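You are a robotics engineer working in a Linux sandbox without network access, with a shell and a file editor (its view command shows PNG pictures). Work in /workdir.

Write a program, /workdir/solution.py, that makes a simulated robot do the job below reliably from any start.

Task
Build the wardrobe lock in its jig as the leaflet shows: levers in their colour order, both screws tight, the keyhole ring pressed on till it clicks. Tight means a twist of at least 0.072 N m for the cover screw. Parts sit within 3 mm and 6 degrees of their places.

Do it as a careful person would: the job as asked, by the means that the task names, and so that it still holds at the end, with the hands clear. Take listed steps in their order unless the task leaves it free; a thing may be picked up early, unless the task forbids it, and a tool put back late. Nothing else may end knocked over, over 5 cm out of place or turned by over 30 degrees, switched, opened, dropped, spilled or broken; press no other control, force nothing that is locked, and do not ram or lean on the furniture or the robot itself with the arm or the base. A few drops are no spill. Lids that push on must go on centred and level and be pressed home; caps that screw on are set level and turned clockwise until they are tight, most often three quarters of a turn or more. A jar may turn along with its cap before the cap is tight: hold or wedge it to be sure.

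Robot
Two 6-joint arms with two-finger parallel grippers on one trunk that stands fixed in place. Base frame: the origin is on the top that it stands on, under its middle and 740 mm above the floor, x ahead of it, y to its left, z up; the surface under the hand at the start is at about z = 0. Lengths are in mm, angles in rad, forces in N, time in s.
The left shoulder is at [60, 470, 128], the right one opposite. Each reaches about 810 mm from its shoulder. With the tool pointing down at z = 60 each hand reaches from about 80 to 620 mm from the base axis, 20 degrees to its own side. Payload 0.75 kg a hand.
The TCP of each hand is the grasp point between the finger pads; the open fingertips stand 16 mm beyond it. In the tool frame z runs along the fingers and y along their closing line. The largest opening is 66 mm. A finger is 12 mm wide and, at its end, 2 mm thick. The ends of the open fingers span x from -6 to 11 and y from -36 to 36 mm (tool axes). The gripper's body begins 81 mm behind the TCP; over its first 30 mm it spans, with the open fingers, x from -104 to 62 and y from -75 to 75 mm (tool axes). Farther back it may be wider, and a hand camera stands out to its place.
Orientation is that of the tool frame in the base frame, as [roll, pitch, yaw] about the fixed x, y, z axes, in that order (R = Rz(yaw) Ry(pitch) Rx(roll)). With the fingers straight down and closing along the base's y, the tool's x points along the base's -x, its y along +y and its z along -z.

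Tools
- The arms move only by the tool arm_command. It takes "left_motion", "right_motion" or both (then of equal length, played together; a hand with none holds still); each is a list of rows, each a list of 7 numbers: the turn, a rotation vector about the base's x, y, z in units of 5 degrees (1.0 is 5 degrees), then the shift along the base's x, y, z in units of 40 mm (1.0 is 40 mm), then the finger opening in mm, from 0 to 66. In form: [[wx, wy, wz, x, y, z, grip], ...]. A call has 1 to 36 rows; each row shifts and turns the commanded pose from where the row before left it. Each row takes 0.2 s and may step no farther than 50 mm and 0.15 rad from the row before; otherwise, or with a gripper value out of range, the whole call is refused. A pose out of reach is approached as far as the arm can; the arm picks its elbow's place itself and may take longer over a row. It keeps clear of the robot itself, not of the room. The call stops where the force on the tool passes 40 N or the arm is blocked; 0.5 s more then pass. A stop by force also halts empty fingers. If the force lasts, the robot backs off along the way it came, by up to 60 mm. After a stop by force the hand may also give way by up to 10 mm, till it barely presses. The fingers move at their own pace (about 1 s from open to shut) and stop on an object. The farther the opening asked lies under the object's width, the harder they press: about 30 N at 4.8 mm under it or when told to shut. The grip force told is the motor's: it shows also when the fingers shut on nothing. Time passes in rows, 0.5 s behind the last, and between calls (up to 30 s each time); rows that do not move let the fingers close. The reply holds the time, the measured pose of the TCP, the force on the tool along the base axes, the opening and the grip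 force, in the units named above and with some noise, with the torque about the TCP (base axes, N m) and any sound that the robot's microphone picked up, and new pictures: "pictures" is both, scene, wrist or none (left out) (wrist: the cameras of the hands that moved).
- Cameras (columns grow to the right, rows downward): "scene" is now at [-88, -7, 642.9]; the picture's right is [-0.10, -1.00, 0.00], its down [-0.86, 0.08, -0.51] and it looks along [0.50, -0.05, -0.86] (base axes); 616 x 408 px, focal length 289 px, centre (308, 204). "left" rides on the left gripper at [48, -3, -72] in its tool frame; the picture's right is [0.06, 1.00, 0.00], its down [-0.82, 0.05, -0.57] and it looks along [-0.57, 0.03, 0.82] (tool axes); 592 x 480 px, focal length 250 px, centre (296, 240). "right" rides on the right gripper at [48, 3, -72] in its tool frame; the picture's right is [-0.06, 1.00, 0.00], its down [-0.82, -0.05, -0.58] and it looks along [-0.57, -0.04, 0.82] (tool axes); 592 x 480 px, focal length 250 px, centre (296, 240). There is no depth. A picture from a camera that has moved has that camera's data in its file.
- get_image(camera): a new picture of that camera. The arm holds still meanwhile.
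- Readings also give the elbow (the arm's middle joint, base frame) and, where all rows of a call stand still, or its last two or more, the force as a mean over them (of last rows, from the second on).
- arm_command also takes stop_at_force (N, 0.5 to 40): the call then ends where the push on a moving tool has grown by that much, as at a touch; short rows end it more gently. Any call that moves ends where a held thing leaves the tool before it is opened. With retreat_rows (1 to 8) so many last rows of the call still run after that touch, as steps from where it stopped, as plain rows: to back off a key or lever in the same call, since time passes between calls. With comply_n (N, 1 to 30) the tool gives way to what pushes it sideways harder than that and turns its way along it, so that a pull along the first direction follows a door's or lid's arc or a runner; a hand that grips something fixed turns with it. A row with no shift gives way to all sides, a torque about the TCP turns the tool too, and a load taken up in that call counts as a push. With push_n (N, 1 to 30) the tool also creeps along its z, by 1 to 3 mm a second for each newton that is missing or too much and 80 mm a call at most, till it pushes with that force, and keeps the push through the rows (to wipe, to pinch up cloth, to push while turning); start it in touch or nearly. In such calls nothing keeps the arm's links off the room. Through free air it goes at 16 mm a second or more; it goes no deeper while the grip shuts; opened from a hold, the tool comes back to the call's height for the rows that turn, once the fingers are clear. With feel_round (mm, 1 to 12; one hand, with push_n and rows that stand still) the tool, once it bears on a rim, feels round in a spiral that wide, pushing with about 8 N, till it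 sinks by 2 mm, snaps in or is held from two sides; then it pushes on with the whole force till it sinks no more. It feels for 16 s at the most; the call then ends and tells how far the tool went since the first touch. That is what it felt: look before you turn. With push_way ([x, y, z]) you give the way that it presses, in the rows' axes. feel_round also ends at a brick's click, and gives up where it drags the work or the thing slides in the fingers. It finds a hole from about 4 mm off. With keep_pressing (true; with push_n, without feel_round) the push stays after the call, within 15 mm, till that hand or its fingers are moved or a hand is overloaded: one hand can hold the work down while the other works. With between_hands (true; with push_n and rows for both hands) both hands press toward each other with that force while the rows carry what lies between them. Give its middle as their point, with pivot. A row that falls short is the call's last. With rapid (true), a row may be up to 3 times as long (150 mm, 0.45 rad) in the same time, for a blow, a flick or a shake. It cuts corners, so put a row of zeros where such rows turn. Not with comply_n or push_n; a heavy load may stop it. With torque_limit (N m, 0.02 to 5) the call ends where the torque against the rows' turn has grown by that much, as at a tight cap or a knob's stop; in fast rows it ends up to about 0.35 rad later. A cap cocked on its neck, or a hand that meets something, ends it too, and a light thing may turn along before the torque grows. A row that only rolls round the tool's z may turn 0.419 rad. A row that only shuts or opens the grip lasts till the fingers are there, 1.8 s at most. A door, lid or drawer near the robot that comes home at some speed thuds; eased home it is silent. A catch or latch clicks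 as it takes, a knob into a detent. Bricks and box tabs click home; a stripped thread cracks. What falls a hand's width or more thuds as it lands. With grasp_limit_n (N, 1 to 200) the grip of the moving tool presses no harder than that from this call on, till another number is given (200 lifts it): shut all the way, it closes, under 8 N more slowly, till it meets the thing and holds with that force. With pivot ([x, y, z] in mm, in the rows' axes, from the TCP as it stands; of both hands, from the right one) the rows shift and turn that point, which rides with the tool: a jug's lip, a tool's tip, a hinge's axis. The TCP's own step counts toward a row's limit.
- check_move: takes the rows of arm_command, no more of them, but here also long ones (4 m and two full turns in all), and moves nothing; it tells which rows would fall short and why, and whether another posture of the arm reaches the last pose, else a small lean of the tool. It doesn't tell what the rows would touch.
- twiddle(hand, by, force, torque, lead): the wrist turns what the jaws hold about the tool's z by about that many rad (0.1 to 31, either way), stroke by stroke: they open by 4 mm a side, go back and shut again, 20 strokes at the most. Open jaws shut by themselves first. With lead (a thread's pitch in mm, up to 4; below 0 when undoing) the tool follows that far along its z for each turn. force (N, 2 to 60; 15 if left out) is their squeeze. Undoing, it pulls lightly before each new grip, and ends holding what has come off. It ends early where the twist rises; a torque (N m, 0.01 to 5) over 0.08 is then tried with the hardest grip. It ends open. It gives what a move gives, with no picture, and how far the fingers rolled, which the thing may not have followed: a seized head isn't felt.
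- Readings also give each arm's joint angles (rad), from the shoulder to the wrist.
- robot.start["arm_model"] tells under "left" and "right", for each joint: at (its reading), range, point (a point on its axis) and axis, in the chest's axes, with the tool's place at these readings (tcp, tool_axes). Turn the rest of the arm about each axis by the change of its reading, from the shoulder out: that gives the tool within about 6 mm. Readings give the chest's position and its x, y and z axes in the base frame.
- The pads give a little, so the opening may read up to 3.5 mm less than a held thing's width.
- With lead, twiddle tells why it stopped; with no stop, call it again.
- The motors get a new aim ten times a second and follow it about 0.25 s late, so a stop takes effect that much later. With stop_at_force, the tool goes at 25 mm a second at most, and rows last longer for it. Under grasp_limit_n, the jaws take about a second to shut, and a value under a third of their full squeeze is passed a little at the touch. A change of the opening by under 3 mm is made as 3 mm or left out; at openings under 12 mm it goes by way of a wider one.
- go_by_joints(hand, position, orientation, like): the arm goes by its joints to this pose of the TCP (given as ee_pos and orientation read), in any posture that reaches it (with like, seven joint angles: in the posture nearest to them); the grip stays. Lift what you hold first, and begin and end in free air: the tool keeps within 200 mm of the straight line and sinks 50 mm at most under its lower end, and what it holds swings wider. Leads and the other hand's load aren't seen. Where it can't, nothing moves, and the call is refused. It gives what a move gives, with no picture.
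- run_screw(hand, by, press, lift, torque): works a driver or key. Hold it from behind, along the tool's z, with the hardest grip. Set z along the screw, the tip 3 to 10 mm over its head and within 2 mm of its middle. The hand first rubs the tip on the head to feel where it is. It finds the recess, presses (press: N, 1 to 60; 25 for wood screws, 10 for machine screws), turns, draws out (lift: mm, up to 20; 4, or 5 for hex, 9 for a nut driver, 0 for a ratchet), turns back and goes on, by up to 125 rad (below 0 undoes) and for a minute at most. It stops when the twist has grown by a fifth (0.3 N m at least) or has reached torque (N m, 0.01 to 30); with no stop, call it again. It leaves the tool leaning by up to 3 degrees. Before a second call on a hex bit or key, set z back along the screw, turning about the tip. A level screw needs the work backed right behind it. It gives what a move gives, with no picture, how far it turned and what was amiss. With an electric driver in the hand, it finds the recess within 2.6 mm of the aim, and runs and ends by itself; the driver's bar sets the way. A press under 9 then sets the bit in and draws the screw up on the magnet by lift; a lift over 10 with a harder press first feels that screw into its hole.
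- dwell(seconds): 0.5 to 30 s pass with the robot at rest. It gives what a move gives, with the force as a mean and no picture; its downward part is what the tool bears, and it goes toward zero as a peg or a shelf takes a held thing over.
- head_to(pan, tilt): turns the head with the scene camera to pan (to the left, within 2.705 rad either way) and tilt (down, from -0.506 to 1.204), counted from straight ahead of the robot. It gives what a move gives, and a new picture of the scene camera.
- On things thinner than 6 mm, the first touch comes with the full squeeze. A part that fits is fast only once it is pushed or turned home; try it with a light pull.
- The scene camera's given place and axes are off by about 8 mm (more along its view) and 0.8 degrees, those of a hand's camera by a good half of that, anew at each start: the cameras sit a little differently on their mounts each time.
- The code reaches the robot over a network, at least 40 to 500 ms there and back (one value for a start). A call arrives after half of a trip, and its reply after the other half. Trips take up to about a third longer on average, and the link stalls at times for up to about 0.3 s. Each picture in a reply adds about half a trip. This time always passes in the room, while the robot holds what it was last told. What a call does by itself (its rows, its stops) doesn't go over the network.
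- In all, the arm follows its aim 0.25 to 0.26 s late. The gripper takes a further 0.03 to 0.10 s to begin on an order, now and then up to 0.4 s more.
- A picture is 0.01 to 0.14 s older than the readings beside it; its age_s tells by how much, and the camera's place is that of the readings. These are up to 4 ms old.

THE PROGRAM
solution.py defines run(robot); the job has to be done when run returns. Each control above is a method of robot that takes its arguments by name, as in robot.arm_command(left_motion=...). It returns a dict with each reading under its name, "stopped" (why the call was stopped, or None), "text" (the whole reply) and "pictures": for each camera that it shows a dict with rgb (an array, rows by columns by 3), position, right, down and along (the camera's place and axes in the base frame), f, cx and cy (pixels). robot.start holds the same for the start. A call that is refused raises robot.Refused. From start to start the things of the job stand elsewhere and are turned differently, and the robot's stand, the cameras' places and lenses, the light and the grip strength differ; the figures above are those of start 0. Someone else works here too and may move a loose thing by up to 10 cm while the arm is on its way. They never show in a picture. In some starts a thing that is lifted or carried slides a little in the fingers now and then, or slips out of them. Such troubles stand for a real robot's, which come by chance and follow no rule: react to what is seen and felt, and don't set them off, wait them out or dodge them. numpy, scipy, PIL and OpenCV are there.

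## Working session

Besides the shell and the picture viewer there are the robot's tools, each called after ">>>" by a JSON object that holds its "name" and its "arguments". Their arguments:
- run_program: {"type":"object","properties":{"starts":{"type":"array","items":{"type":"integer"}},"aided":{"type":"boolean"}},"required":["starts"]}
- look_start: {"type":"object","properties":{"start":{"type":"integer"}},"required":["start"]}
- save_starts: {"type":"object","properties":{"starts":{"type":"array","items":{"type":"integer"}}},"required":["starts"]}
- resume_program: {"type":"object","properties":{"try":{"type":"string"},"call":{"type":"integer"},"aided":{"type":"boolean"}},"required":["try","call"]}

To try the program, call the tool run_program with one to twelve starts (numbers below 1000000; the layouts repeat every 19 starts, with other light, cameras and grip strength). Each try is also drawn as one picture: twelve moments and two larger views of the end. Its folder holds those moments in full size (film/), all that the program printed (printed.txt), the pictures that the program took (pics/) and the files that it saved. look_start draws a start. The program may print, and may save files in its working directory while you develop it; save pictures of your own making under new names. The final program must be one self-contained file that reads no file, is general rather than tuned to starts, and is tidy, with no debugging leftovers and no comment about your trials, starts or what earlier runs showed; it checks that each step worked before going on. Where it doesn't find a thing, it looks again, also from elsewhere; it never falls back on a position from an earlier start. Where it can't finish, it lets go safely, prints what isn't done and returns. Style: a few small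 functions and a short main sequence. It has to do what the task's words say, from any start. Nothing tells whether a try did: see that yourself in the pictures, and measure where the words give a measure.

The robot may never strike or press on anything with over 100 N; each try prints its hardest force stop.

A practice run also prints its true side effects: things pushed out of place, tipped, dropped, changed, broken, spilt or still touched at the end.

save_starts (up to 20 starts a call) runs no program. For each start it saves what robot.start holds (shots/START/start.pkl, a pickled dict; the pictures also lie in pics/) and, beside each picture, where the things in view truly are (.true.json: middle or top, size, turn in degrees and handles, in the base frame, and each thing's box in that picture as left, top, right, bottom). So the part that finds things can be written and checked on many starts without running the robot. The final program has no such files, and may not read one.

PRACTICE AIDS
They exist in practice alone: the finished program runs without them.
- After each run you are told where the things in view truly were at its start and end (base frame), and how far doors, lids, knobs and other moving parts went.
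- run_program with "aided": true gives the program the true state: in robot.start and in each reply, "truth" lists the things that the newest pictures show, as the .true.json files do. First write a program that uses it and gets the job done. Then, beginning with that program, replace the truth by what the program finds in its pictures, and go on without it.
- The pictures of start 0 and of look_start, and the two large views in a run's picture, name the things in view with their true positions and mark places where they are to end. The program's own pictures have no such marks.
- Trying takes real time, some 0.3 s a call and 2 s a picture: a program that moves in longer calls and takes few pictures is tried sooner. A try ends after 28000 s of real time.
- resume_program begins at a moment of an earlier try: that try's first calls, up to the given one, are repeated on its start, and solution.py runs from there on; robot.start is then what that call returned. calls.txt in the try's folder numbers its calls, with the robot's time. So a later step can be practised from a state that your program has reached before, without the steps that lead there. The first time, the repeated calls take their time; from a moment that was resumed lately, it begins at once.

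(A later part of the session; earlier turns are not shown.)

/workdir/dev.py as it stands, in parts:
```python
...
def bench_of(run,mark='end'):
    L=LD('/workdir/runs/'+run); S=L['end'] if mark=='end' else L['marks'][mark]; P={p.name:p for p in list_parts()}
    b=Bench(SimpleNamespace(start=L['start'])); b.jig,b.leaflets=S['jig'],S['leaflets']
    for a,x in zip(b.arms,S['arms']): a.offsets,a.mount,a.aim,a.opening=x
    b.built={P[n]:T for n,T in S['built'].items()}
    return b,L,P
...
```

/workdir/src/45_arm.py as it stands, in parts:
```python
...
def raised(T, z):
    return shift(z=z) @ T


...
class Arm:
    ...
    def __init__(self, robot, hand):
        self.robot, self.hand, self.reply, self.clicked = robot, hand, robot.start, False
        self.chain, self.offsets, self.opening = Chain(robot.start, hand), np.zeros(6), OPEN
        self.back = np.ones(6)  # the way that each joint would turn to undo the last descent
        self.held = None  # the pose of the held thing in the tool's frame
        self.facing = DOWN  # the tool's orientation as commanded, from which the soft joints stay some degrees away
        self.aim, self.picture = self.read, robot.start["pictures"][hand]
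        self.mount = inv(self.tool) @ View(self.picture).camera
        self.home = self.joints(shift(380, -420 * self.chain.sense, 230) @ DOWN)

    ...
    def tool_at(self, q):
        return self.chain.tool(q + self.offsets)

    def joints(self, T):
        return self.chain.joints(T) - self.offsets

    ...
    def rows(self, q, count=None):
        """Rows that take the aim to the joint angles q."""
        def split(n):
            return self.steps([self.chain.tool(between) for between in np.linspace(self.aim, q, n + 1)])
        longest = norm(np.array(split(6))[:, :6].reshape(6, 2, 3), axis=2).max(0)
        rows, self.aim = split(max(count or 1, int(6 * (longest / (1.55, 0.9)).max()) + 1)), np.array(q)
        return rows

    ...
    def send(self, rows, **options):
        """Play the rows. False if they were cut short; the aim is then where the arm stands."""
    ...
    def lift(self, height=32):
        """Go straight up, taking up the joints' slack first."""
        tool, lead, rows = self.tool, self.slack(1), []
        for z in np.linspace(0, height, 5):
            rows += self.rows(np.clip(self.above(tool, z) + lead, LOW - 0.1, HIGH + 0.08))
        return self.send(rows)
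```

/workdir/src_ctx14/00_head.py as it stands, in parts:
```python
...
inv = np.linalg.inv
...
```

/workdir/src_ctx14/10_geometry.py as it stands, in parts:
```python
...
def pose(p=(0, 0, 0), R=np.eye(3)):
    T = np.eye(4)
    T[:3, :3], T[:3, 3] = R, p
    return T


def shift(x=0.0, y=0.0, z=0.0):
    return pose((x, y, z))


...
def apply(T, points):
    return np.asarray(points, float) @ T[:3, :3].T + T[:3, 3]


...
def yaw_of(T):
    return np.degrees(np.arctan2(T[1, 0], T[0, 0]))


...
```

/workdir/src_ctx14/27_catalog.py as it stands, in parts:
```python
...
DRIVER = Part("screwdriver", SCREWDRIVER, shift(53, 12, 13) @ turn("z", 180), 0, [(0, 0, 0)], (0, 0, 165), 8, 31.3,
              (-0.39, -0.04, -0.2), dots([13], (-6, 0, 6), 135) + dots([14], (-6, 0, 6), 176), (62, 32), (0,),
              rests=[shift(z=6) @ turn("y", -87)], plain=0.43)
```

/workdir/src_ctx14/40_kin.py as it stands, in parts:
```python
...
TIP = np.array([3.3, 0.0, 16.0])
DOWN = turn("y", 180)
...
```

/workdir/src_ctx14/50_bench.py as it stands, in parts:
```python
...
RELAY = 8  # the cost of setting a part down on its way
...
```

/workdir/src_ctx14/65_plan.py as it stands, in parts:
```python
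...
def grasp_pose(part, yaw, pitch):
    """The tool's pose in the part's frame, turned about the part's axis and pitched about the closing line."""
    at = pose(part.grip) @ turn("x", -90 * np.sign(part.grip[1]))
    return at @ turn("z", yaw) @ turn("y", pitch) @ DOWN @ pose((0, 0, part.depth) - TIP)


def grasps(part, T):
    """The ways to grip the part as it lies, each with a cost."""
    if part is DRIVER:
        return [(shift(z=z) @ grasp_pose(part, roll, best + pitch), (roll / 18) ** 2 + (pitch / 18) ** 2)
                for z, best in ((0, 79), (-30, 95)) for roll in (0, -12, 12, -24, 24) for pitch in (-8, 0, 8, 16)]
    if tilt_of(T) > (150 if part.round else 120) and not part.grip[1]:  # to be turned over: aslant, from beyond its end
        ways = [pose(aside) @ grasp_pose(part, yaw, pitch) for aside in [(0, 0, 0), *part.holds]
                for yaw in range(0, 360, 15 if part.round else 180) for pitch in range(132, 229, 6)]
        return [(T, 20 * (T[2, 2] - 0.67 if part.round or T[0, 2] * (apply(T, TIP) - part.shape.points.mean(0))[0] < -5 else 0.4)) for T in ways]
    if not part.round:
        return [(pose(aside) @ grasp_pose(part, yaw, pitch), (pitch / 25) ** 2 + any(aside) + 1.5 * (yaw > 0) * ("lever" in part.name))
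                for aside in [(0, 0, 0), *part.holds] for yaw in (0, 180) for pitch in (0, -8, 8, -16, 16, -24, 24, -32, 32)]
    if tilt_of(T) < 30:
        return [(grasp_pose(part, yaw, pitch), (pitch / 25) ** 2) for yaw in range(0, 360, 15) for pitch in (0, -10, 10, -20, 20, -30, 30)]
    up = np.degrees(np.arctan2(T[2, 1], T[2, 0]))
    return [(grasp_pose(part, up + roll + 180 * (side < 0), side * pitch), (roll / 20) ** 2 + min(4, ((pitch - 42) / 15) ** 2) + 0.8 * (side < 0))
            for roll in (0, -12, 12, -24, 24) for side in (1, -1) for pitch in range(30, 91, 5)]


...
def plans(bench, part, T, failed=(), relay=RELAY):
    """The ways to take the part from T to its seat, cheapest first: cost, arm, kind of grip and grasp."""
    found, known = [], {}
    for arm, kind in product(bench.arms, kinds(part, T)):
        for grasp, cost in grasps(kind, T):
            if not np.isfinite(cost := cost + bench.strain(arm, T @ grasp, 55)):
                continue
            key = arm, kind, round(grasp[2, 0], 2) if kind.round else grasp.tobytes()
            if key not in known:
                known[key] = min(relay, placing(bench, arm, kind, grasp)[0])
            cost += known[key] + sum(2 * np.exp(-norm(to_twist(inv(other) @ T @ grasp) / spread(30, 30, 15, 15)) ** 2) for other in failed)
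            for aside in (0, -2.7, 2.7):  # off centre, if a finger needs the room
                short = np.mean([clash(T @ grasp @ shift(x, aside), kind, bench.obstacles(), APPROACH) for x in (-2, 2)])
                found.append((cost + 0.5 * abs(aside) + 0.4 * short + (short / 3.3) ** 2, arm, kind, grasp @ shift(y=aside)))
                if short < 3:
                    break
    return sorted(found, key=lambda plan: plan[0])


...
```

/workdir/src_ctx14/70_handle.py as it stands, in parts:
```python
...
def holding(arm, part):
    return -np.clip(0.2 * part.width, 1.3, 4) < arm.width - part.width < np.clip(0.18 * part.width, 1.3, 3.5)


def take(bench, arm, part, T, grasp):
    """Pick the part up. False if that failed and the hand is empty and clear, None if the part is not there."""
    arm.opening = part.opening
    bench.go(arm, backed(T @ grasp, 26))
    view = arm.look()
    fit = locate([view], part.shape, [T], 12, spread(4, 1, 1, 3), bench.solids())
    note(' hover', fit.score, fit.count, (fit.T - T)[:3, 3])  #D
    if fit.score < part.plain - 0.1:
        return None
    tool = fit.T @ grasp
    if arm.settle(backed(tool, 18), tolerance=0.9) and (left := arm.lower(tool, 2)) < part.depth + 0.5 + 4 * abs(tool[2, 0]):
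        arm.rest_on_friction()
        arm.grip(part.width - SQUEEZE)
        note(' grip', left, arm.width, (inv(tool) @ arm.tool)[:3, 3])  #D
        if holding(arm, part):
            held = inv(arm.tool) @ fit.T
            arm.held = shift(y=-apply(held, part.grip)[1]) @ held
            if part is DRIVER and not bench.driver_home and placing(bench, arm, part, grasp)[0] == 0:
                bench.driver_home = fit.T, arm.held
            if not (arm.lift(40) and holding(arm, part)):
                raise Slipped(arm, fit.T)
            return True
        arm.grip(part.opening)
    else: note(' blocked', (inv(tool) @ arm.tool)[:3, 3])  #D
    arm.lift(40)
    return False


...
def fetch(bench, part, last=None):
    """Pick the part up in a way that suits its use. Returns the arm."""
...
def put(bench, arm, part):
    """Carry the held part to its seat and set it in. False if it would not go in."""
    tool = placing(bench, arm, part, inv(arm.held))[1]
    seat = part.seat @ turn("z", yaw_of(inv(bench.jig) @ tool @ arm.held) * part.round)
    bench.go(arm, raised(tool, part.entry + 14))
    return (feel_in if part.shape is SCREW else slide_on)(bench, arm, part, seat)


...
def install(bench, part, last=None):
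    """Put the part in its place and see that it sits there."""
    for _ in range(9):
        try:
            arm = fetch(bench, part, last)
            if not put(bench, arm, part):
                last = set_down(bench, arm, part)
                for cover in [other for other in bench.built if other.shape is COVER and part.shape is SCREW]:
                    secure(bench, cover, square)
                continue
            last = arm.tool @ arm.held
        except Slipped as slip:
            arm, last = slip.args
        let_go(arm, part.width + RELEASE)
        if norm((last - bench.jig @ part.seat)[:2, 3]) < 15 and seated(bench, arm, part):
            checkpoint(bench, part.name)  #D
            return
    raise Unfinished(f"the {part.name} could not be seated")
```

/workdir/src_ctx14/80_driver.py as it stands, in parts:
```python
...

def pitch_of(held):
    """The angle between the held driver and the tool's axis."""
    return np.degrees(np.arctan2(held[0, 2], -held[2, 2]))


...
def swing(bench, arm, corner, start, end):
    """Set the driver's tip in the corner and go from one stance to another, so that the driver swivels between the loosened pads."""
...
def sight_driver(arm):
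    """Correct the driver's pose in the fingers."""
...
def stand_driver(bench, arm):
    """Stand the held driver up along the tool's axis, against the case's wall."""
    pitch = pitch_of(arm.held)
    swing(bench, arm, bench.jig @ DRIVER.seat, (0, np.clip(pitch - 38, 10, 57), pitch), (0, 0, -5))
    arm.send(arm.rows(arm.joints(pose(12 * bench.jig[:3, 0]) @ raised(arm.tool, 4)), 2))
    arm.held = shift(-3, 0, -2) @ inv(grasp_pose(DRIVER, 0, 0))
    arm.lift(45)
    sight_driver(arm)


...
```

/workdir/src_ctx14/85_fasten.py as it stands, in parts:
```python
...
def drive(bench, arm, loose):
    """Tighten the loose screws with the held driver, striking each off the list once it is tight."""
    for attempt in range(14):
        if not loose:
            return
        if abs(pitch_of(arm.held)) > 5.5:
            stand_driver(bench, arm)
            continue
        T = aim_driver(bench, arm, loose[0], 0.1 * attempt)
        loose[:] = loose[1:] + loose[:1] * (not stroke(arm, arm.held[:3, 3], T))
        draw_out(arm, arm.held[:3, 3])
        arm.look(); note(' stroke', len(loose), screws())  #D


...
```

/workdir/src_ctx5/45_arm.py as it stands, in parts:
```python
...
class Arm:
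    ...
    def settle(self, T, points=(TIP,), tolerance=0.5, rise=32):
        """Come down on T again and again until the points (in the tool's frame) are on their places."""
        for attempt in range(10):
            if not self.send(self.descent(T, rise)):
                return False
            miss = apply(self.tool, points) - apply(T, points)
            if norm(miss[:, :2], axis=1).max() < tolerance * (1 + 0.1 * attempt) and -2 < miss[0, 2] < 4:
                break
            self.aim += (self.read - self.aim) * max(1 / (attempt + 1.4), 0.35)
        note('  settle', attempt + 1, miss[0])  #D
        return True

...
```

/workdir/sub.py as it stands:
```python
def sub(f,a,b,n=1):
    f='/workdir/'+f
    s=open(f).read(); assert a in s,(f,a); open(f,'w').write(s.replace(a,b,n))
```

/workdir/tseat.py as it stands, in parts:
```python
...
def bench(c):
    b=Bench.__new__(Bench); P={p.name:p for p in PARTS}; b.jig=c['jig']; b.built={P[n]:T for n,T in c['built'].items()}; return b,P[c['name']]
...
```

```bash
cd /workdir && python - <<'E'
from sub import sub
sub('src/70_handle.py','''        if holding(arm, part):
            held = inv(arm.tool) @ fit.T
            arm.held''','''        held = inv(arm.tool) @ fit.T
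        if holding(arm, part) and (part is not DRIVER or apply(held, part.grip)[2] < TIP[2] - 3):
            arm.held''')
sub('src/65_plan.py','''(roll / 18) ** 2 + (pitch / 18) ** 2)
                for z, best in ((0, 79), (-30, 95))''','''(roll / 18) ** 2 + (pitch / 18) ** 2 + bonus)
                for z, best, bonus in ((0, 79, 0), (-30, 95, -RELAY / 2))''')
sub('src/85_fasten.py','''    for attempt in range(14):
        if not loose:
            return
        if abs(pitch_of(arm.held)) > 5.5:
            stand_driver(bench, arm)
            continue
        T =''','''    for attempt in range(10):
        if not (loose and stand_driver(bench, arm)):
            return
        T =''')
sub('src/80_driver.py','''    """Stand the held driver up along the tool's axis, against the case's wall."""
    pitch = pitch_of(arm.held)
    swing(bench, arm, bench.jig @ DRIVER.seat, (0, np.clip(pitch - 38, 10, 57), pitch), (0, 0, -5))
    arm.send(arm.rows(arm.joints(pose(12 * bench.jig[:3, 0]) @ raised(arm.tool, 4)), 2))
    arm.held = shift(-3, 0, -2) @ inv(grasp_pose(DRIVER, 0, 0))
    arm.lift(45)
    sight_driver(arm)
''','''    """Swivel the held driver against the case's wall until it stands along the tool's axis. False if it will not."""
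    for _ in range(4):
        if abs(pitch := pitch_of(arm.held)) > UPRIGHT:
            swing(bench, arm, bench.jig @ DRIVER.seat, (0, np.clip(pitch - 38, 10, 57), pitch), (0, 0, -5))
            arm.send(arm.rows(arm.joints(pose(12 * bench.jig[:3, 0]) @ raised(arm.tool, 4)), 2))
            arm.held = shift(-3, 0, -2) @ inv(grasp_pose(DRIVER, 0, 0))
            arm.lift(45)
            sight_driver(arm)
    return abs(pitch_of(arm.held)) <= UPRIGHT
''')
sub('src/80_driver.py','''def pitch_of(held):''','''UPRIGHT = 5.5  # the degrees by which the driver may lean in the fingers when it turns a screw


def pitch_of(held):''')
E
sed -i 's/aim_driver(bench, arm, loose\[0\], 0.1 \* attempt)/aim_driver(bench, arm, loose[0], 0.13 * (attempt + 1))/' src/85_fasten.py
./n.sh 074_start37 "done cover secured" "settle|down ." 130
```

```text
515/114 ==== done cover secured wall 823 cpu 68 sim 1045
520/116 inspect first screw False 0.65 tilt 75.11 [-1.4 -0.8 0.2] 
521/116 plan right 0.92 40.00 [-0. -1.6 9.6] 8.60
523/117 hover 0.71 63 [-1. -0.5 -0.1]
532/117 grip 1.47 7.70 [-1.4 -2.1 -2.7]
535/118 held 0.75 22 [-0. -0.1 -0.1 0. 0. -0.] [([232, -19, 57], 112, 1), ([336, 53, 4], -155, 75)]
535/118 miss [-2.6 2. 18.6]
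537/119 held 0.77 22 [0. -0. -0. 0. 0. -0.] [([235, -21, 53], 112, 2), ([336, 53, 4], -155, 75)]
537/119 miss [0.5 -0.2 14.3]
541/119 touch -2.40 2.73
542/119 part way [-0.4 -3.2] 0.93
548/119 scraped [-0.9 -4.5 -1.]
551/119 part way [6.5 0.3] 6.13
556/120 seated 1 0.66 [5.4] [([238, -23, 38], 114, 37), ([336, 53, 4], -155, 75)]
558/121 seated 2 0.56 [4.7] [([238, -23, 38], 114, 37), ([336, 53, 4], -155, 75)]
560/122 seated 3 0.57 [5.] [([238, -23, 38], 114, 37), ([336, 53, 4], -155, 75)]
564/124 refit first screw 0.68 tilt 172.71 [1.7 -15.3 -20.2] [([238, -23, 38], 114, 37), ([336, 53, 4], -155, 75)]
564/124 inspect first screw False 0.32 tilt 75.12 [-30.8 8. -23.9] 
568/125 again 114 22164
568/125 change 0.96 [238. -14. 26.5]
568/125 inspect first screw True 0.68 tilt 32.79 [-1.4 -2.7 0.4] [([238, -23, 38], 114, 37), ([336, 53, 4], -155, 75)]
569/125 plan right 0.25 40.00 [-0. -1.6 9.6] 8.60
572/126 hover 0.69 62 [0.5 0.1 0.]
577/126 grip 0.65 7.90 [0.5 0.3 0.5]
580/127 held 0.82 24 [0.1 0. 0.1 -0. -0. -0.] [([235, -21, 54], 117, 6), ([336, 53, 4], -155, 75)]
580/127 miss [-0.2 -0.9 17.7]
583/128 held 0.79 24 [-0. 0.1 0.1 -0. -0. -0.] [([235, -21, 49], 117, 5), ([336, 53, 4], -155, 75)]
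583/128 miss [-0.6 -0.4 12.1]
589/128 touch -2.40 5.30
590/128 part way [-2.1 -2.5] -0.00
599/128 scraped [-0.6 -4.5 -1.]
600/128 part way [1.5 1.] 1.39
604/128 scraped [2.4 1.2 -1.1]
608/128 part way [5.8 -0.9] 6.60
613/129 seated 1 0.56 [5.4] [([239, -22, 38], 110, 46), ([336, 53, 4], -155, 75)]
615/130 seated 2 0.43 [5.2] [([239, -22, 38], 110, 46), ([336, 53, 4], -155, 75)]
617/131 seated 3 0.49 [5.6] [([239, -22, 38], 110, 46), ([336, 53, 4], -155, 75)]
621/133 refit first screw 0.71 tilt 42.21 [-0.9 -2.3 -0.] [([239, -22, 38], 110, 46), ([336, 53, 4], -155, 75)]
622/133 plan right 0.25 40.00 [-0. -1.6 9.6] 8.60
624/134 hover 0.66 61 [-1.6 0.8 0.]
630/134 grip -0.19 7.70 [-0.2 -0.5 0.1]
633/135 held 0.71 23 [0.5 0.1 0. -0. -0. -0.] [([235, -20, 55], 120, 7), ([336, 53, 4], -155, 75)]
633/135 miss [-0.9 2. 17.5]
638/136 held 0.63 21 [0.2 -0.1 0. -0. 0. 0.] [([236, -22, 51], 120, 7), ([336, 53, 4], -155, 75)]
638/136 miss [0.3 0.2 13.4]
646/136 touch -2.40 4.01
647/136 part way [-2.7 -3.1] -0.00
654/136 scraped [0.2 -4.5 -1.3]
657/136 part way [1.5 1.1] 4.78
662/137 seated 1 0.66 [4.1] [([237, -22, 37], 107, 25), ([336, 53, 4], -155, 75)]
664/138 seated 2 0.58 [3.1] [([237, -22, 37], 107, 25), ([336, 53, 4], -155, 75)]
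666/139 seated 3 0.56 [3.6] [([237, -22, 37], 107, 25), ([336, 53, 4], -155, 75)]
670/141 refit first screw 0.65 tilt 41.84 [-1.6 -1.5 3.3] [([237, -22, 37], 107, 25), ([336, 53, 4], -155, 75)]
671/141 plan right 0.25 40.00 [0. -1.6 9.6] 8.60
673/142 hover 0.61 61 [0.3 -0.8 0.1]
679/142 grip -0.24 7.70 [-0.1 -0.1 0.4]
682/143 held 0.77 22 [-0.2 0.2 -0.1 0. 0. 0.] [([236, -23, 53], 105, 17), ([336, 53, 4], -155, 75)]
682/143 miss [-1.1 0.6 18.3]
688/144 held 0.77 23 [0.1 0.1 -0. -0. 0. 0.] [([238, -23, 49], 105, 17), ([336, 53, 4], -155, 75)]
688/144 miss [0.3 -0.4 14.2]
694/144 touch -2.40 6.98
695/144 part way [-1.9 -2.7] 0.15
704/144 scraped [-2.5 -4. -0.1]
705/144 part way [-0.9 1.8] 0.38
709/144 scraped [0.2 2.8 -1.3]
710/144 part way [-3.3 -0.3] 1.80
715/144 scraped [-1.1 -0.1 -0.8]
716/144 part way [-4.1 0.5] 2.69
719/144 scraped [-0.5 1.7 -1.6]
721/144 part way [-7.2 -0.6] 5.39
726/145 seated 1 0.51 [5.5] [([234, -19, 38], 87, 63), ([336, 53, 4], -155, 75)]
728/146 seated 2 0.45 [7.9] [([234, -19, 38], 87, 63), ([336, 53, 4], -155, 75)]
730/147 seated 3 0.48 [7.2] [([234, -19, 38], 87, 63), ([336, 53, 4], -155, 75)]
734/149 refit first screw 0.74 tilt 62.54 [-1.4 -2.3 -0.1] [([234, -19, 38], 87, 63), ([336, 53, 4], -155, 75)]
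735/149 plan left 0.40 40.00 [-0. -1.6 9.6] 8.60
738/150 hover 0.68 63 [0.2 -0.3 0.1]
743/150 grip 0.04 7.70 [0.3 0.8 -0.1]
746/151 held 0.69 21 [-0.2 0.1 0. -0. 0. -0.] [([236, -20, 53], -50, 3), ([336, 53, 4], -155, 75)]
746/151 miss [-0.3 1.1 15.9]
752/152 held 0.75 22 [-0. 0. -0. 0. 0. -0.] [([236, -20, 51], -49, 2), ([336, 53, 4], -155, 75)]
752/152 miss [0.6 1.6 13.6]
757/153 held 0.73 22 [0. -0. -0. -0. 0. 0.] [([236, -22, 51], -49, 2), ([336, 53, 4], -155, 75)]
757/153 miss [-0.4 -0.9 13.9]
763/153 touch -2.40 4.29
764/153 part way [-0.3 -1.5] 0.11
769/153 scraped [-1.1 -1.7 -2.4]
771/153 part way [-1.3 0.6] 5.20
776/154 seated 1 0.68 [0.7] [([235, -21, 37], -50, 0), ([336, 53, 4], -155, 75)]
778/155 seated 2 0.62 [1.4] [([235, -21, 37], -50, 0), ([336, 53, 4], -155, 75)]
778/155 ==== done first screw wall 2053 cpu 93 sim 1533
788/156 square -0.77 57.20 [0. 1. 0.9 0.2 0.3 0.]
793/157 seated 0.88 off 0.64 askew 0.59 False [([253, 20, 34], -90, 0)]
793/157 ==== done cover secured wall 2088 cpu 94 sim 1560
798/159 inspect second screw False 0.24 tilt 74.99 [-185.3 -5.2 -33.6] 
802/161 inspect second screw False 0.71 tilt 74.86 [-1.2 -2.8 0.3] 
803/161 plan left 3.17 45.00 [-0.4 -1.7 9.7] 8.60
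805/162 hover 0.18 69 [5.1 7.7 -0.]
809/164 refit second screw 0.33 tilt 165.41 [19.2 -45.1 -5.2] [([235, -21, 37], -50, 0), ([332, 98, 4], -115, 76)]
809/164 inspect second screw False 0.70 tilt 74.95 [-1.4 -3.2 -1.2] 
810/164 plan left 1.77 45.00 [0. -1.8 9.7] 8.60
812/165 hover 0.74 65 [1.3 0.2 0.]
820/165 grip 1.13 7.90 [-1.8 1.8 -0.7]
823/166 held 0.63 23 [-0.1 0.3 -0. 0. -0. 0.] [([235, -21, 37], -50, 0), ([234, 62, 55], 140, 4)]
823/166 miss [0. 0.9 16.9]
828/167 held 0.85 23 [0.1 -0.1 0. 0. -0. -0.] [([235, -21, 37], -50, 0), ([234, 60, 53], 140, 5)]
828/167 miss [0.1 -0.8 15.1]
832/167 touch -2.40 4.01
833/167 part way [-2. -3.5] -0.00
842/167 scraped [6.9 -3.6 -0.1]
843/167 part way [-1.5 4.4] 0.12
851/167 scraped [-4.4 3.3 -2.3]
852/167 part way [-1. -1.3] 2.33
857/167 scraped [3. -0.4 -0.1]
858/167 part way [0.2 1.6] 2.57
862/167 scraped [-1.3 1.4 -1.4]
863/167 part way [0.8 -0.2] 4.00
868/168 seated 1 0.66 [0.8] [([235, -21, 37], -50, 0), ([234, 61, 37], 139, 0)]
870/169 seated 2 0.65 [0.9] [([235, -21, 37], -50, 0), ([234, 61, 37], 139, 0)]
870/169 ==== done second screw wall 2512 cpu 103 sim 1685
875/170 restated [-0.3 3.8 4.4 0.1 -2.8 0.6]
883/170 spun 7.90 [-0.3 -0.3 -0.7] 157.21 0.02
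887/170 spun 7.90 [-0.6 -0.2 -1.] 156.86 0.03
891/170 spun 7.90 [-0.1 -0.7 -1.3] 156.88 -0.02
895/170 spun 7.90 [-0.3 -0.3 -0.8] 157.33 -0.01
899/170 restated [-0.5 4.4 -0.7 -0.3 0.8 -0.4]
906/170 spun 7.90 [-0.2 -0.6 -0.1] 157.24 0.02
910/170 spun 7.50 [-0.5 -0.2 -0.1] 156.72 0.04
914/170 spun 7.70 [-0.7 -0.1 0.] 156.73 0.11
918/170 spun 7.70 [-0.7 0. 0.8] 156.81 0.05
921/170 ==== done first screw secured wall 2979 cpu 103 sim 1802
```

```bash
cd /workdir && cat tscr.py && sed -n 1,70p src/25_parts.py | grep -n -i "boss\|^KEY\|PIVOT\|^SCREW \|^COVER" | cut -c1-220; ls runs | cut -c1-3 | uniq | tail -14 | tr '\n' ' '
```

```text
import glob,re,sys,numpy as np
num=lambda s:[float(x) for x in re.findall(r'-?\d+\.?\d*',s)]
for run in sorted(sum((glob.glob('runs/'+a+'*') for a in sys.argv[1:]),[])):
    N=open(run+'/notes.txt').read().split('\n'); cur=None; which=1; on=False
    for i,l in enumerate(N):
        w=l.split()
        if len(w)<2: continue
        if 'done cover secured' in l: on=True
        if 'done first screw wall' in l: which=2
        if 'done second screw wall' in l: which=1
        if not on: continue
        if w[1]=='plan': plan=w[2][0]+w[4].split('.')[0]
        if w[1]=='held':
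            t=[x for x in eval(l[l.index('[(['):]) if x[0][2]>25] if '[([' in l else []
            held=t[0][2] if t else None
        if w[1]=='touch':
            if cur is None: cur=dict(plan=plan,held=held,tr=[],call=w[0].split('/')[0])
            cur['tr'].append([float(w[3])]); 
        if w[1]=='part': cur['tr'][-1].append(num(l[l.index('['):]))
        if cur and (w[1]=='relay' or w[1]=='seated' or 'left the tool' in l):
            res='relay' if w[1]=='relay' else 'slip'
            if w[1]=='seated':
                t=[x for x in eval(l[l.index('[(['):]) if x[0][2]>25] if '[([' in l else []
                bad=[x for x in t if x[0][2]!=37 or x[2]>3]
                res='OK' if not bad and t else 'BAD%s'%[(x[0][2],x[2]) for x in bad]
            print(run[7+5:],which,cur['call'],cur['plan'],'t%s'%cur['held'],res,'h',[t[0] for t in cur['tr']],' '.join('%.0f,%.0f:%.1f'%tuple(p) for p in cur['tr'][-1][1:][-4:])); cur=None
4:# The lock's frame has its origin under the middle of the case and x toward the levers' pivot.
6:PIVOT, KEY, GUIDE, BOSSES = (32, 10), (0, -16.5), (-31, -6.3), [(41, -18), (-41, -18)]
30:    posts = [pin(*PIVOT, 2.9, 2.1, FLOOR, 29), pin(*KEY, 2.9, 2.1, FLOOR, 17.5), pin(*GUIDE, 2.4, 1.5, FLOOR, 17.5)]
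31:    bosses = [(x, y, 2.1, [(5.1, FLOOR), (5.1, RIM)]) for x, y in BOSSES]
33:    return Shape([(0, RIM, wall)], posts + bosses, lines, 2, False)
44:    """A lever with its origin in the pivot hole. Its belly and its gate go with its colour."""
54:    holes = [arc(*PIVOT, 3.3), arc(*KEY, 6.25)] + [arc(x, y, 2.5) for x, y in BOSSES]
65:SCREW = Shape(lathes=[(0, 0, 0, [(1.4, 0), (2.05, 0.6), (2.05, 9.6), (4.15, 9.6), (4.15, 12.8), (3.1, 14)])],
061 062 063 064 065 066 067 068 069 070 071 072 073 074 
```

```bash
cd /workdir && cat > tscr2.py <<'E'
from dev import *
import re
np.set_printoptions(precision=0)
num=lambda s:[float(x) for x in re.findall(r'-?\d+\.?\d*',s)]
for run in sorted(sum((glob.glob('runs/'+a+'*') for a in sys.argv[1:]),[])):
    try: b,L,P=bench_of(run[5:])
    except Exception: continue
    N=L['notes']; cur=None; which=1; on=False; M={m[0]:m for m in L['moves']}
    for i,l in enumerate(N):
        w=l.split()
        if len(w)<2: continue
        call=int(w[0].split('/')[0])
        if 'done cover secured' in l: on=True
        if 'done first screw wall' in l: which=2
        if 'done second screw wall' in l: which=1
        if not on: continue
        if w[1]=='plan': plan=w[2][0]+w[4].split('.')[0]
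        if w[1]=='held':
            t=[x for x in eval(l[l.index('[(['):]) if x[0][2]>45] if '[([' in l else []
            held=t[0][2] if t else None
        if w[1]=='touch':
            if cur is None: cur=dict(plan=plan,held=held,tr=[],call=call)
            cur['tr'].append([float(w[3])]); cur['t']=call
        if w[1]=='part': cur['tr'][-1].append(num(l[l.index('['):])); cur['e']=call
        if cur and (w[1]=='relay' or w[1]=='seated' or 'left the tool' in l):
            res='relay' if w[1]=='relay' else 'slip'
            if w[1]=='seated':
                t=[x for x in eval(l[l.index('[(['):]) if x[0][2]>25] if '[([' in l else []
                bad=[x for x in t if x[0][2]!=37 or x[2]>3]
                res='OK' if not bad and t else 'BAD%s'%[x[2] for x in bad]
            if 'e' in cur and (held or 0)<30:
                m=M[cur['t']]; a=b.arms[m[1]=='left']; T=a.tool_at(m[4])
                rel=(yaw_of(pose(R=T[:3,[2,1,0]]))-np.degrees(np.arctan2(*(T[:3,3]-a.chain.shoulder)[1::-1]))+180)%360-180
                lk=(yaw_of(inv(b.jig)@pose(R=T[:3,[2,1,0]])))
                print(run[5:8],run[14:],which,cur['plan'],'t%s'%cur['held'],res,'rad %.0f lock %.0f'%(rel,lk),'h%.1f'%cur['tr'][-1][0],len(cur['tr']),' '.join('%.0f,%.0f:%.1f'%tuple(p) for p in cur['tr'][-1][1:][-4:]),(M[cur['e']][4]-m[4])*1000)
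            cur=None
E
python tscr2.py 066 067 068 069 070 071 072 073 074 | sed 's/  */ /g; s/\. / /g' | cut -c1-150
```

```text
069 21 1 l-55 t1 OK rad 30 lock 45 h5.0 1 -2,-0:2.5 -3,2:2.6 -1,-0:3.1 -2,0:6.2 [ -6 4 31 -96 -21 68.]
069 21 2 r45 t0 OK rad -115 lock 45 h1.3 1 -0,-3:2.3 0,1:5.4 [-3 4 3 16 8 7.]
069 29 1 l-50 t3 OK rad 34 lock 57 h5.4 1 -1,-3:0.0 -2,0:5.3 [ 1 10 8 -27 7 36.]
069 29 2 l45 t4 OK rad 34 lock 62 h4.7 1 -1,-3:0.0 -0,3:0.2 0,-3:0.5 0,1:5.7 [ -6 15 8 -67 -30 20.]
069 34 1 l40 t4 OK rad 86 lock 105 h3.8 1 -2,-2:0.1 -1,3:0.2 -1,-2:5.0 [-1 10 0 -3 -7 -5.]
069 34 2 l-65 t2 OK rad 59 lock 80 h5.0 1 -2,-3:0.0 -2,4:-0.0 -1,1:2.2 -1,-0:5.2 [-4 11 4 -1 -2 10.]
069 36 1 r40 t0 OK rad -123 lock 29 h4.7 1 -2,-3:0.0 -1,3:0.2 -0,-1:2.3 0,-0:4.8 [ 4 8 12 -3 -4 37.]
069 36 2 r40 t3 OK rad -128 lock 28 h4.8 1 0,3:0.4 -0,-1:2.2 1,2:2.8 0,-0:4.7 [ 0 6 9 -0 -5 30.]
072 19 1 r-60 t1 OK rad -86 lock 63 h4.8 1 0,-2:0.2 2,0:2.1 2,-1:2.3 3,1:5.2 [ -6 13 6 -23 -19 19.]
072 19 1 r-0 t1 OK rad -127 lock 12 h3.0 2 1,-3:0.5 1,1:2.5 -0,-0:5.7 [ 4 7 9 5 -12 11.]
072 19 2 r40 t4 OK rad -108 lock 46 h3.5 1 -2,-2:0.0 0,4:0.4 0,-1:3.4 [-4 9 -3 3 11 2.]
072 19 1 r-0 t9 relay rad 7 lock 156 h8.9 2 0,0:1.3 0,-0:1.3 1,1:1.5 0,-0:1.4 [ 5 6 3 7 -4 -1.]
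072 22 1 r40 t4 OK rad -127 lock 30 h4.7 1 -2,-3:-0.0 -1,1:2.5 -1,-0:5.7 [-2 8 7 8 -2 9.]
072 22 2 r40 t3 OK rad -99 lock 63 h4.9 1 -1,2:0.1 -0,-3:0.2 0,-1:2.6 0,0:5.3 [ -4 24 -21 2 31 0.]
072 23 1 l45 t1 OK rad 31 lock 45 h3.9 1 -1,-2:0.0 0,-0:2.1 0,-0:5.4 [ -7 11 7 -41 -31 33.]
072 23 2 l40 t1 BAD[63] rad 135 lock 150 h3.3 2 -1,-3:0.5 -0,2:0.6 6,-0:5.3 [ -7 -1 24 -13 -18 4.]
072 23 2 l40 t3 OK rad 135 lock 150 h5.4 1 -2,3:0.1 -1,-1:2.5 -1,2:2.3 0,1:5.4 [-9 13 -2 -0 -3 23.]
072 24 1 r45 t7 OK rad -128 lock 30 h4.6 1 -2,-3:0.0 -0,2:0.5 0,0:2.7 -0,-0:5.6 [-4 13 -1 11 6 26.]
072 24 2 l40 t4 OK rad 98 lock 117 h6.7 1 -2,-2:0.1 -2,2:2.2 -1,-1:5.2 [ -2 4 11 -4 -21 4.]
072 27 1 r40 t2 OK rad -120 lock 29 h4.9 1 -2,-4:-0.0 -1,0:2.2 0,-0:4.9 [-2 15 1 8 9 16.]
072 27 2 r40 t1 relay rad -125 lock 30 h3.3 2 2,-2:2.4 2,1:2.3 2,-2:2.1 3,4:2.3 [-4 7 3 15 24 31.]
072 27 2 r40 t7 BAD[62] rad -125 lock 30 h5.9 1 -2,-2:-0.0 1,1:1.3 2,-0:2.5 2,0:4.3 [-9 1 14 14 -3 9.]
072 27 2 r40 t5 relay rad -125 lock 30 h3.2 4 4,-2:3.8 5,1:3.8 5,-2:3.7 6,2:3.8 [ 5 9 14 -12 21 46.]
072 27 2 r40 t4 OK rad -124 lock 30 h7.0 1 -2,-3:-0.0 -1,3:0.3 -1,-2:2.4 -0,1:5.8 [ -5 13 -1 18 10 -10.]
072 32 1 r45 t3 OK rad -43 lock 121 h3.7 2 -1,3:0.3 -0,-0:2.4 0,1:2.2 0,-1:4.6 [ -2 9 11 -36 -6 10.]
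072 32 2 l50 t2 OK rad 119 lock 135 h6.3 1 -3,-2:0.0 -2,2:3.8 [ -1 7 1 -13 -16 -1.]
072 33 1 r40 t6 BAD[25] rad -46 lock 120 h3.8 2 0,3:0.9 2,-3:1.0 3,1:2.0 4,-1:4.2 [ -3 10 15 -62 -9 66.]
072 33 1 l40 t10 BAD[25] rad 29 lock 44 h2.7 1 -4,-3:1.6 -2,-1:4.6 [ -4 8 6 -26 -23 37.]
072 33 1 r-0 t2 relay rad -165 lock 2 h4.0 2 -0,-0:2.4 -0,0:2.4 -2,-2:2.6 -0,-0:2.7 [-32 5 3 81 -7 11.]
072 33 1 r-0 t2 OK rad 150 lock -41 h3.5 4 1,1:1.1 0,-0:2.9 0,0:3.0 -1,-1:5.0 [-11 6 7 31 -14 -7.]
072 33 1 r-0 t8 OK rad 125 lock -69 h5.8 1 -1,-1:1.1 1,0:7.7 [-10 12 8 31 -7 -1.]
072 33 2 l45 t4 OK rad 136 lock 152 h4.7 1 -2,-2:0.0 -2,3:0.2 -1,-2:0.4 -0,1:4.8 [ -2 12 -0 -14 -6 10.]
074 20 2 r-50 t2 BAD[78] rad 74 lock -119 h3.6 2 -1,-4:0.6 -1,1:2.6 -0,-1:5.3 [ -2 5 14 13 -2 -16.]
074 20 1 l45 t14 BAD[76] rad 27 lock 41 h2.2 1 -2,-3:1.4 -1,-1:2.4 0,-0:3.1 1,1:4.6 [-28 -0 14 -53 -89 -1.]
074 20 1 r40 t3 slip rad -46 lock 121 h4.3 1 -1,-3:0.1 -1,0:1.9 [ 0 5 0 -1 14 8.]
074 24 1 l40 t4 OK rad 39 lock 56 h7.1 1 -0,-2:0.1 -0,-0:5.0 [ -1 8 5 -7 -19 17.]
074 24 2 r45 t1 slip rad -49 lock 113 h5.3 1 -1,-4:-0.0 -1,1:2.1 [-0 5 -0 5 18 4.]
074 25 1 l40 t5 BAD[64] rad 44 lock 62 h3.7 1 1,3:0.3 -0,-4:0.8 2,-2:1.7 3,-1:3.8 [ -9 0 26 -53 -54 46.]
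074 25 1 r40 t2 OK rad -128 lock 31 h6.0 1 -2,-3:0.0 -1,-0:5.5 [-3 4 12 12 -9 5.]
074 25 2 l45 t2 OK rad 100 lock 119 h5.9 2 -1,-2:0.2 -1,1:2.4 -1,-1:2.3 0,0:6.0 [ 1 9 10 -17 -18 17.]
074 26 1 r50 t1 OK rad -127 lock 30 h2.9 1 -2,-3:0.6 -0,2:2.9 1,1:4.5 [-5 1 13 17 1 3.]
074 26 2 l45 t2 OK rad 97 lock 116 h3.1 1 -2,-3:0.4 -2,1:2.4 -1,-2:5.1 [ -2 5 8 -4 -16 -1.]
074 30 1 l40 t2 OK rad 86 lock 107 h4.2 1 -0,-2:0.2 -0,-1:5.2 [ 1 8 8 -12 -13 9.]
074 30 2 r45 t4 OK rad -68 lock 91 h5.8 1 -1,-3:0.0 -1,3:-0.1 1,-1:2.1 0,1:5.2 [ -4 11 -5 7 12 -14.]
074 31 1 l45 t2 BAD[0] rad 54 lock 74 h7.6 1 -4,-3:3.5 [ 1 2 5 2 -0 6.]
074 31 1 r-0 t4 BAD[46] rad 150 lock -61 h2.2 2 0,1:1.3 -1,-0:1.3 1,1:1.3 -2,-2:3.4 [-23 -6 18 47 -18 -27.]
074 31 1 r40 t5 OK rad -119 lock 30 h3.4 2 -1,-2:0.4 1,2:0.6 0,1:5.9 [-3 9 5 13 -0 7.]
074 31 2 r50 t4 OK rad -107 lock 48 h4.3 1 -3,-3:-0.0 -2,5:2.0 -1,-0:5.8 [-2 12 1 3 7 5.]
074 35 1 r45 t3 BAD[64] rad -118 lock 30 h4.4 1 -2,-3:0.0 0,2:0.7 1,-2:3.4 [-1 2 15 -6 -7 12.]
074 35 1 r40 t3 BAD[63] rad -118 lock 30 h4.0 1 -2,-3:0.0 -2,1:2.5 -1,-2:3.1 -1,1:6.3 [ -4 3 14 18 -10 25.]
074 35 1 r40 t3 BAD[74] rad -118 lock 30 h6.9 2 -0,-2:0.4 1,2:5.3 [-3 -0 15 17 -8 6.]
074 35 1 l40 t5 OK rad 40 lock 60 h6.1 1 -0,-2:-0.0 -0,-1:5.7 [ 1 7 12 -19 -24 19.]
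074 35 2 r40 t3 OK rad -108 lock 45 h6.8 1 -1,-2:0.2 -2,1:2.5 -1,0:5.9 [ 1 6 10 5 -4 4.]
074 37 1 r40 t2 BAD[37] rad -114 lock 46 h2.7 1 -0,-3:0.9 6,0:6.1 [ -5 2 27 -10 0 10.]
074 37 1 r40 t5 BAD[46] rad -115 lock 45 h5.3 1 -2,-2:-0.0 2,1:1.4 6,-1:6.6 [-9 4 22 -6 -5 7.]
074 37 1 r40 t7 BAD[25] rad -115 lock 45 h4.0 1 -3,-3:-0.0 2,1:4.8 [-6 5 11 8 9 16.]
074 37 1 r40 t17 BAD[63] rad -115 lock 45 h7.0 1 -1,2:0.4 -3,-0:1.8 -4,0:2.7 -7,-1:5.4 [ 13 5 10 -2 -15 21.]
074 37 1 l40 t2 OK rad 41 lock 60 h4.3 1 -0,-2:0.1 -1,1:5.2 [ 0 5 15 -26 -29 29.]
074 37 2 l45 t5 OK rad 130 lock 151 h4.0 1 -2,4:0.1 -1,-1:2.3 0,2:2.6 1,-0:4.0 [ -3 11 1 -16 -5 24.]
```

```bash
cd /workdir && cat > tfr.py <<'E'
from dev import *
np.set_printoptions(precision=0)
def table(run,lo,hi):
    b,L,P=bench_of(run); prev=None
    for m in L['moves']:
        if lo-1<=m[0]<=hi:
            a=b.arms[m[1]=='left']
            if prev is not None: print(m[0],'lead',((m[3]-prev)*1000).round().astype(int),'moved',((m[4]-prev)*1000).round().astype(int),'dz %.1f'%(a.tool_at(m[4])-a.tool_at(prev))[2,3],'F',np.array(m[5]).round().astype(int),'w',m[7])
            prev=m[4]
table(sys.argv[1],int(sys.argv[2]),int(sys.argv[3]))
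E
python tfr.py 074_start37 539 552; python tfr.py 074_start35 845 872
```

```text
539 lead [  0   8  10   2 -15   9] moved [  0   6  14   1 -18   8] dz -7.3 F [0 0 4] w 7.7
540 lead [ 0  3  3  1 -5  3] moved [ 2  2  2 -5 -1  5] dz -1.1 F [ 0 16 12] w 7.7
541 lead [ 0  3  3  1 -5  3] moved [ 1  0  2 -5 -1  2] dz -0.3 F [-1 16 13] w 7.7
542 lead [ 0  5  2  5 -3  0] moved [ 1 -1  5 -6 -3  1] dz -0.2 F [ 0 18 14] w 7.7
543 lead [-1  6 -4 14  4 -1] moved [ 0  1  0 -1  1  3] dz -0.1 F [ 0 18 14] w 7.7
544 lead [-2  5 -4 18  7 -5] moved [0 0 1 0 0 0] dz 0.0 F [-1 -6  8] w 7.7
545 lead [-1  6 -4 21 11 -5] moved [0 0 1 0 0 0] dz 0.0 F [-2 -6  7] w 7.7
546 lead [-1  6 -5 23 15 -5] moved [ 0  0  1  0 -1  0] dz -0.1 F [ 1 15 12] w 7.7
547 lead [-1  6 -6 26 19 -5] moved [-3  2 -7 16 16 -1] dz 0.1 F [ -2 -13   6] w 7.7
548 lead [ 2  4  1 13  6 -4] moved [ 0  1  6 -5  1  1] dz -1.1 F [ 3 14 10] w 7.9
549 lead [ 0  4  2  5 -3  0] moved [-3  0  9 -5 -4 -1] dz -1.5 F [0 8 7] w 7.9
550 lead [ 0  4  2  5 -3  0] moved [-2 -1 10  0 -9  3] dz -2.4 F [0 8 7] w 7.9
551 lead [ 0  4  2  5 -3  0] moved [ 3  1  2 -9  0  3] dz -0.2 F [-1  6 12] w 7.9
552 lead [ -3 -14  -9   5   5  -4] moved [0 0 0 0 0 0] dz 0.2 F [-1 -4  3] w 7.9
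845 lead [-1  3 -5 -3  2  1] moved [-2  6 -7 -2  2 -3] dz -0.8 F [0 1 5] w 8.0
846 lead [  0  10   7   1 -14   8] moved [  0   7   7   0 -13  10] dz -5.6 F [-1  3  6] w 8.0
847 lead [ 0  4  2  0 -5  3] moved [ 0  3 -2  0  0  1] dz -1.0 F [0 4 7] w 8.0
848 lead [ 0  4  2  0 -5  3] moved [ 0 -1  1  1 -2  1] dz 0.0 F [0 3 9] w 8.0
849 lead [ 0  4  1  4 -3  0] moved [0 0 0 0 0 0] dz 0.0 F [0 3 8] w 8.0
850 lead [0 4 1 7 0 0] moved [ 0  1 -1  1  1  2] dz 0.0 F [2 5 9] w 8.0
851 lead [ 0  3  2 10  2 -2] moved [0 0 0 0 0 0] dz 0.0 F [ 0 -2  9] w 8.0
852 lead [ 0  3  2 13  5 -2] moved [0 0 1 0 0 0] dz -0.0 F [1 1 8] w 8.0
853 lead [ 0  4  2 17  9 -2] moved [ 1 -1  2 -1 -2  4] dz -0.1 F [ 4 12 10] w 8.0
854 lead [ 0  5  0 21 14 -6] moved [-1  1  1  1  3  0] dz -0.3 F [ 6 17 12] w 8.0
855 lead [ 0  4 -1 23 14 -6] moved [-1  0  2 17  2  2] dz -1.8 F [1 2 3] w 7.7
856 lead [ 0  4  1  4 -3  0] moved [ 0  0  2 -1 -2  1] dz -0.3 F [ 2 11 10] w 8.0
857 lead [ 0  4  0  2 -4 -1] moved [ 0  2 -1 -2  0  1] dz -0.3 F [ 1 11 10] w 8.0
858 lead [ 0  3  1  0 -7 -3] moved [ 0  0  0 -1 -1  0] dz -0.1 F [ 1  9 10] w 8.0
859 lead [ 1  3  0 -2 -9 -3] moved [ 0  0  0 -1 -1  3] dz 0.1 F [-1  3  9] w 8.0
860 lead [  1   3   1  -4 -11  -6] moved [ 0 -1  2 -2 -3 -2] dz -0.0 F [-2  0  9] w 8.0
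861 lead [  0   3  -1  -5 -12  -4] moved [ 0  1 -2 -3  0  0] dz -0.0 F [-2  0  8] w 8.0
862 lead [ 0  4  1  4 -3  0] moved [ 1 -2  6 -5 -4  1] dz -0.2 F [ 2 11 12] w 8.0
863 lead [-1  6 -4 13  4 -1] moved [-1  1 -2  1  2  7] dz 0.0 F [ 1  5 10] w 8.0
864 lead [ 0  5 -2 15  5 -8] moved [0 0 1 0 0 0] dz 0.0 F [-1 -7  5] w 8.0
865 lead [-1  5 -3 18  8 -8] moved [ 0  1 -1  1  1  0] dz -0.1 F [1 2 8] w 8.0
866 lead [ 0  4 -2 20 10 -8] moved [-1 -2  3  2 -1 -2] dz 0.1 F [1 1 8] w 8.0
867 lead [ 0  6 -5 21 14 -7] moved [-1  2 -2  3  4  1] dz -0.2 F [5 9 8] w 8.0
868 lead [ 1  5 -3 21 13 -7] moved [ 0  1 -1  1  1  0] dz -0.3 F [4 9 8] w 8.0
869 lead [ 2  4 -2 23 15 -7] moved [-2 -1  3  2 -1  0] dz -0.4 F [ 6 10  8] w 8.0
870 lead [ 0  4  1  4 -3  0] moved [ 1  1  0  9 -3  2] dz -1.5 F [1 5 7] w 8.0
871 lead [ 0  4  1  4 -3  0] moved [ 0  0  1 -1 -6  3] dz -0.8 F [ 2 10 10] w 8.0
872 lead [ 0  4  1  4 -3  0] moved [ 1  0  1 -2  0  1] dz -0.0 F [ 3 13 11] w 8.0
```

```bash
cd /workdir && python - <<'E'
from sub import sub
sub('src/45_arm.py','''        self.facing = DOWN''','''        self.botched = []  # the name of a part for each time that this arm failed to seat it
        self.facing = DOWN''')
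sub('src/65_plan.py','''            cost += known[key] + sum(2''','''            cost += known[key] + 1.2 * arm.botched.count(part.name)
            cost += sum(2''')
sub('src/70_handle.py','''            arm = fetch(bench, part, last)
            if not put(bench, arm, part):''','''            arm = fetch(bench, part, last)
            arm.tried.append(part.name)
            if not put(bench, arm, part):''')
sub('src/45_arm.py','''self.botched = []  # the name of a part for each time that this arm failed to seat it''','''self.tried = []  # the name of a part for each time that this arm has tried to seat it''')
sub('src/65_plan.py','arm.botched','arm.tried')
E
./n.sh 074_start35 "done red lever" "settle|down .| miss | held " 75
```

```text
234/57 ==== done red lever wall 299 cpu 40 sim 534
239/59 inspect white lever False 0.75 tilt 106.74 [252.8 -249.8 -24.8] 
244/61 refit white lever 0.30 tilt 103.44 [251.8 -258. -27.6] [([282, 108, 23], -90, 0)]
244/61 inspect white lever False 0.79 tilt 92.89 [247.8 -208.2 -18.3] 
248/63 refit white lever 0.71 tilt 94.32 [250.5 -199. -21.2] [([282, 108, 23], -90, 0)]
252/65 refit white lever 0.69 tilt 95.27 [250.8 -208.6 -22.6] [([282, 108, 23], -90, 0)]
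256/67 refit white lever 0.67 tilt 95.19 [250.5 -202.2 -21.8] [([282, 108, 23], -90, 0)]
256/67 inspect white lever False 0.23 tilt 21.02 [258.9 -258.9 -9.4] 
260/68 again 15 29725
260/68 change 0.02 [520. -84. 6.1]
260/68 change 0.02 [522. -200. 6.1]
263/69 again 12 26877
263/69 change 0.03 [522. 16. 6.1]
263/69 change 0.01 [402. -76. 6.1]
266/70 again 13 12283
266/70 change 0.01 [522. -258. 6.1]
270/71 again 57 3231
298/82 inspect white lever False 0.89 tilt 0.57 [2. 1. 0.5] 
299/82 plan right 3.74 16.00 [-5.8 0. -1.7] 19
301/83 hover 0.87 230 [0. 0.3 -0.1]
306/83 grip 0.01 18.20 [-3.1 -0.8 0.1]
316/85 lower 12.93 0.58 [0.7 0.2]
321/86 seated 0.86 off 0.16 askew 0.73 False [([313, -89, 22], -89, 0)]
321/86 ==== done white lever wall 418 cpu 52 sim 766
326/88 inspect blue lever False 0.77 tilt 37.31 [-0. 1.1 1.1] 
327/88 plan left 7.89 -16.00 [-4.2 -2.7 -1.7] 19
329/89 hover 0.76 227 [0.6 0.1 -0.1]
334/89 blocked [-1.2 -0.7 -5.1]
339/91 refit blue lever 0.71 tilt 36.82 [0. 1.2 0.9] [([351, 208, 23], -85, 41)]
340/91 plan left 9.01 16.00 [-4.2 -2.7 -1.7] 19
342/92 hover 0.73 196 [0.5 0.3 -0.2]
349/92 grip 4.16 12.20 [1.2 1.9 -5.5]
355/94 refit blue lever 0.81 tilt 28.76 [1.5 1.2 1.4] [([355, 208, 20], -86, 29)]
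356/94 plan left 9.28 -24.00 [-3.8 -2.7 -1.5] 19
358/95 hover 0.76 234 [-0.3 0.2 0.6]
365/95 grip 4.50 10.80 [-2.8 0.4 -5.5]
378/95 !! arm_command stopped in row 9 (left hand): FORCE 40 N 
378/95 dragged 5.06 [-0. -20. 0.] [2.8 -8.5 -4.7]
383/97 refit blue lever 0.19 tilt 27.98 [-6. -5.5 2.5] [([369, 200, 13], -75, 0)]
383/97 inspect blue lever False 0.81 tilt 1.12 [1.4 1.6 2.4] 
384/97 plan left 7.00 -16.00 [-4.2 -2.7 -1.7] 19
386/98 hover 0.81 234 [0.1 -0. -0.1]
394/98 grip 3.43 18.90 [0.2 0.3 -3.9]
397/99 relay 5.11 [141. 39.9 -2.4] 0.00
411/101 refit blue lever 0.81 tilt 1.25 [2.2 1.9 -1.] [([119, 31, 1], 1, 0)]
412/101 plan right 4.08 -0.00 [-5. 0. -1.8] 19
414/102 hover 0.71 234 [0. -0.4 -0.3]
421/102 grip 2.54 18.50 [-0.5 -1. -2.7]
435/104 lower 5.11 0.15 [-0.1 0.6]
440/105 seated 0.84 off 0.01 askew 0.89 False [([309, -88, 24], -88, 0)]
440/105 ==== done blue lever wall 576 cpu 66 sim 991
445/107 inspect purple lever False 0.77 tilt 0.84 [1.1 1.3 1.9] 
446/107 plan left 2.86 -24.00 [-3.8 0. -1.5] 19
448/108 hover 0.78 230 [-0.2 0.5 0.4]
453/108 grip -0.75 18.90 [0.2 0.4 0.8]
462/110 refit purple lever 0.00 tilt 0.90 [-10.9 1.5 41.9] [([422, 108, 18], -84, 23)]
462/110 inspect purple lever False 0.82 tilt 23.10 [1.4 1.5 1.3] 
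463/110 plan left 8.42 -24.00 [-3.8 -2.7 -1.5] 19
465/111 hover 0.33 230 [3.5 3.7 -1.]
469/113 refit purple lever 0.76 tilt 6.24 [1.5 1.1 2.7] [([423, 109, 13], -87, 0)]
470/113 plan left 8.20 -16.00 [-4.2 2.7 -1.7] 19
472/114 hover 0.71 230 [-0.2 -0. -0.1]
481/114 grip 1.56 18.50 [-0.2 0.9 -2.3]
484/115 relay 4.39 [141. 39.9 -2.4] 0.00
498/117 refit purple lever 0.83 tilt 0.22 [2. 1.7 -0.5] [([118, 35, 1], 0, 0)]
499/117 plan right 2.78 -0.00 [-5. 0. -1.8] 19
501/118 hover 0.78 230 [0.1 -0.2 -0.7]
510/118 grip 2.39 18.50 [-1.5 1.7 -2.4]
519/120 refit purple lever 0.00 tilt 0.79 [-5.9 3.3 32.1] [([135, 33, 1], 17, 0)]
519/120 inspect purple lever False 0.86 tilt 0.53 [1.9 1.5 -1.] 
520/120 plan right 3.30 -0.00 [-5. 0. -1.8] 19
522/121 hover 0.79 230 [0.1 -0.5 0.1]
529/121 grip 2.21 18.50 [-1.4 -0.2 -2.]
545/123 lower 0.39 0.68 [-0.1 -0.8]
550/124 seated 0.82 off 0.25 askew 0.25 False [([312, -89, 26], -89, 0)]
```

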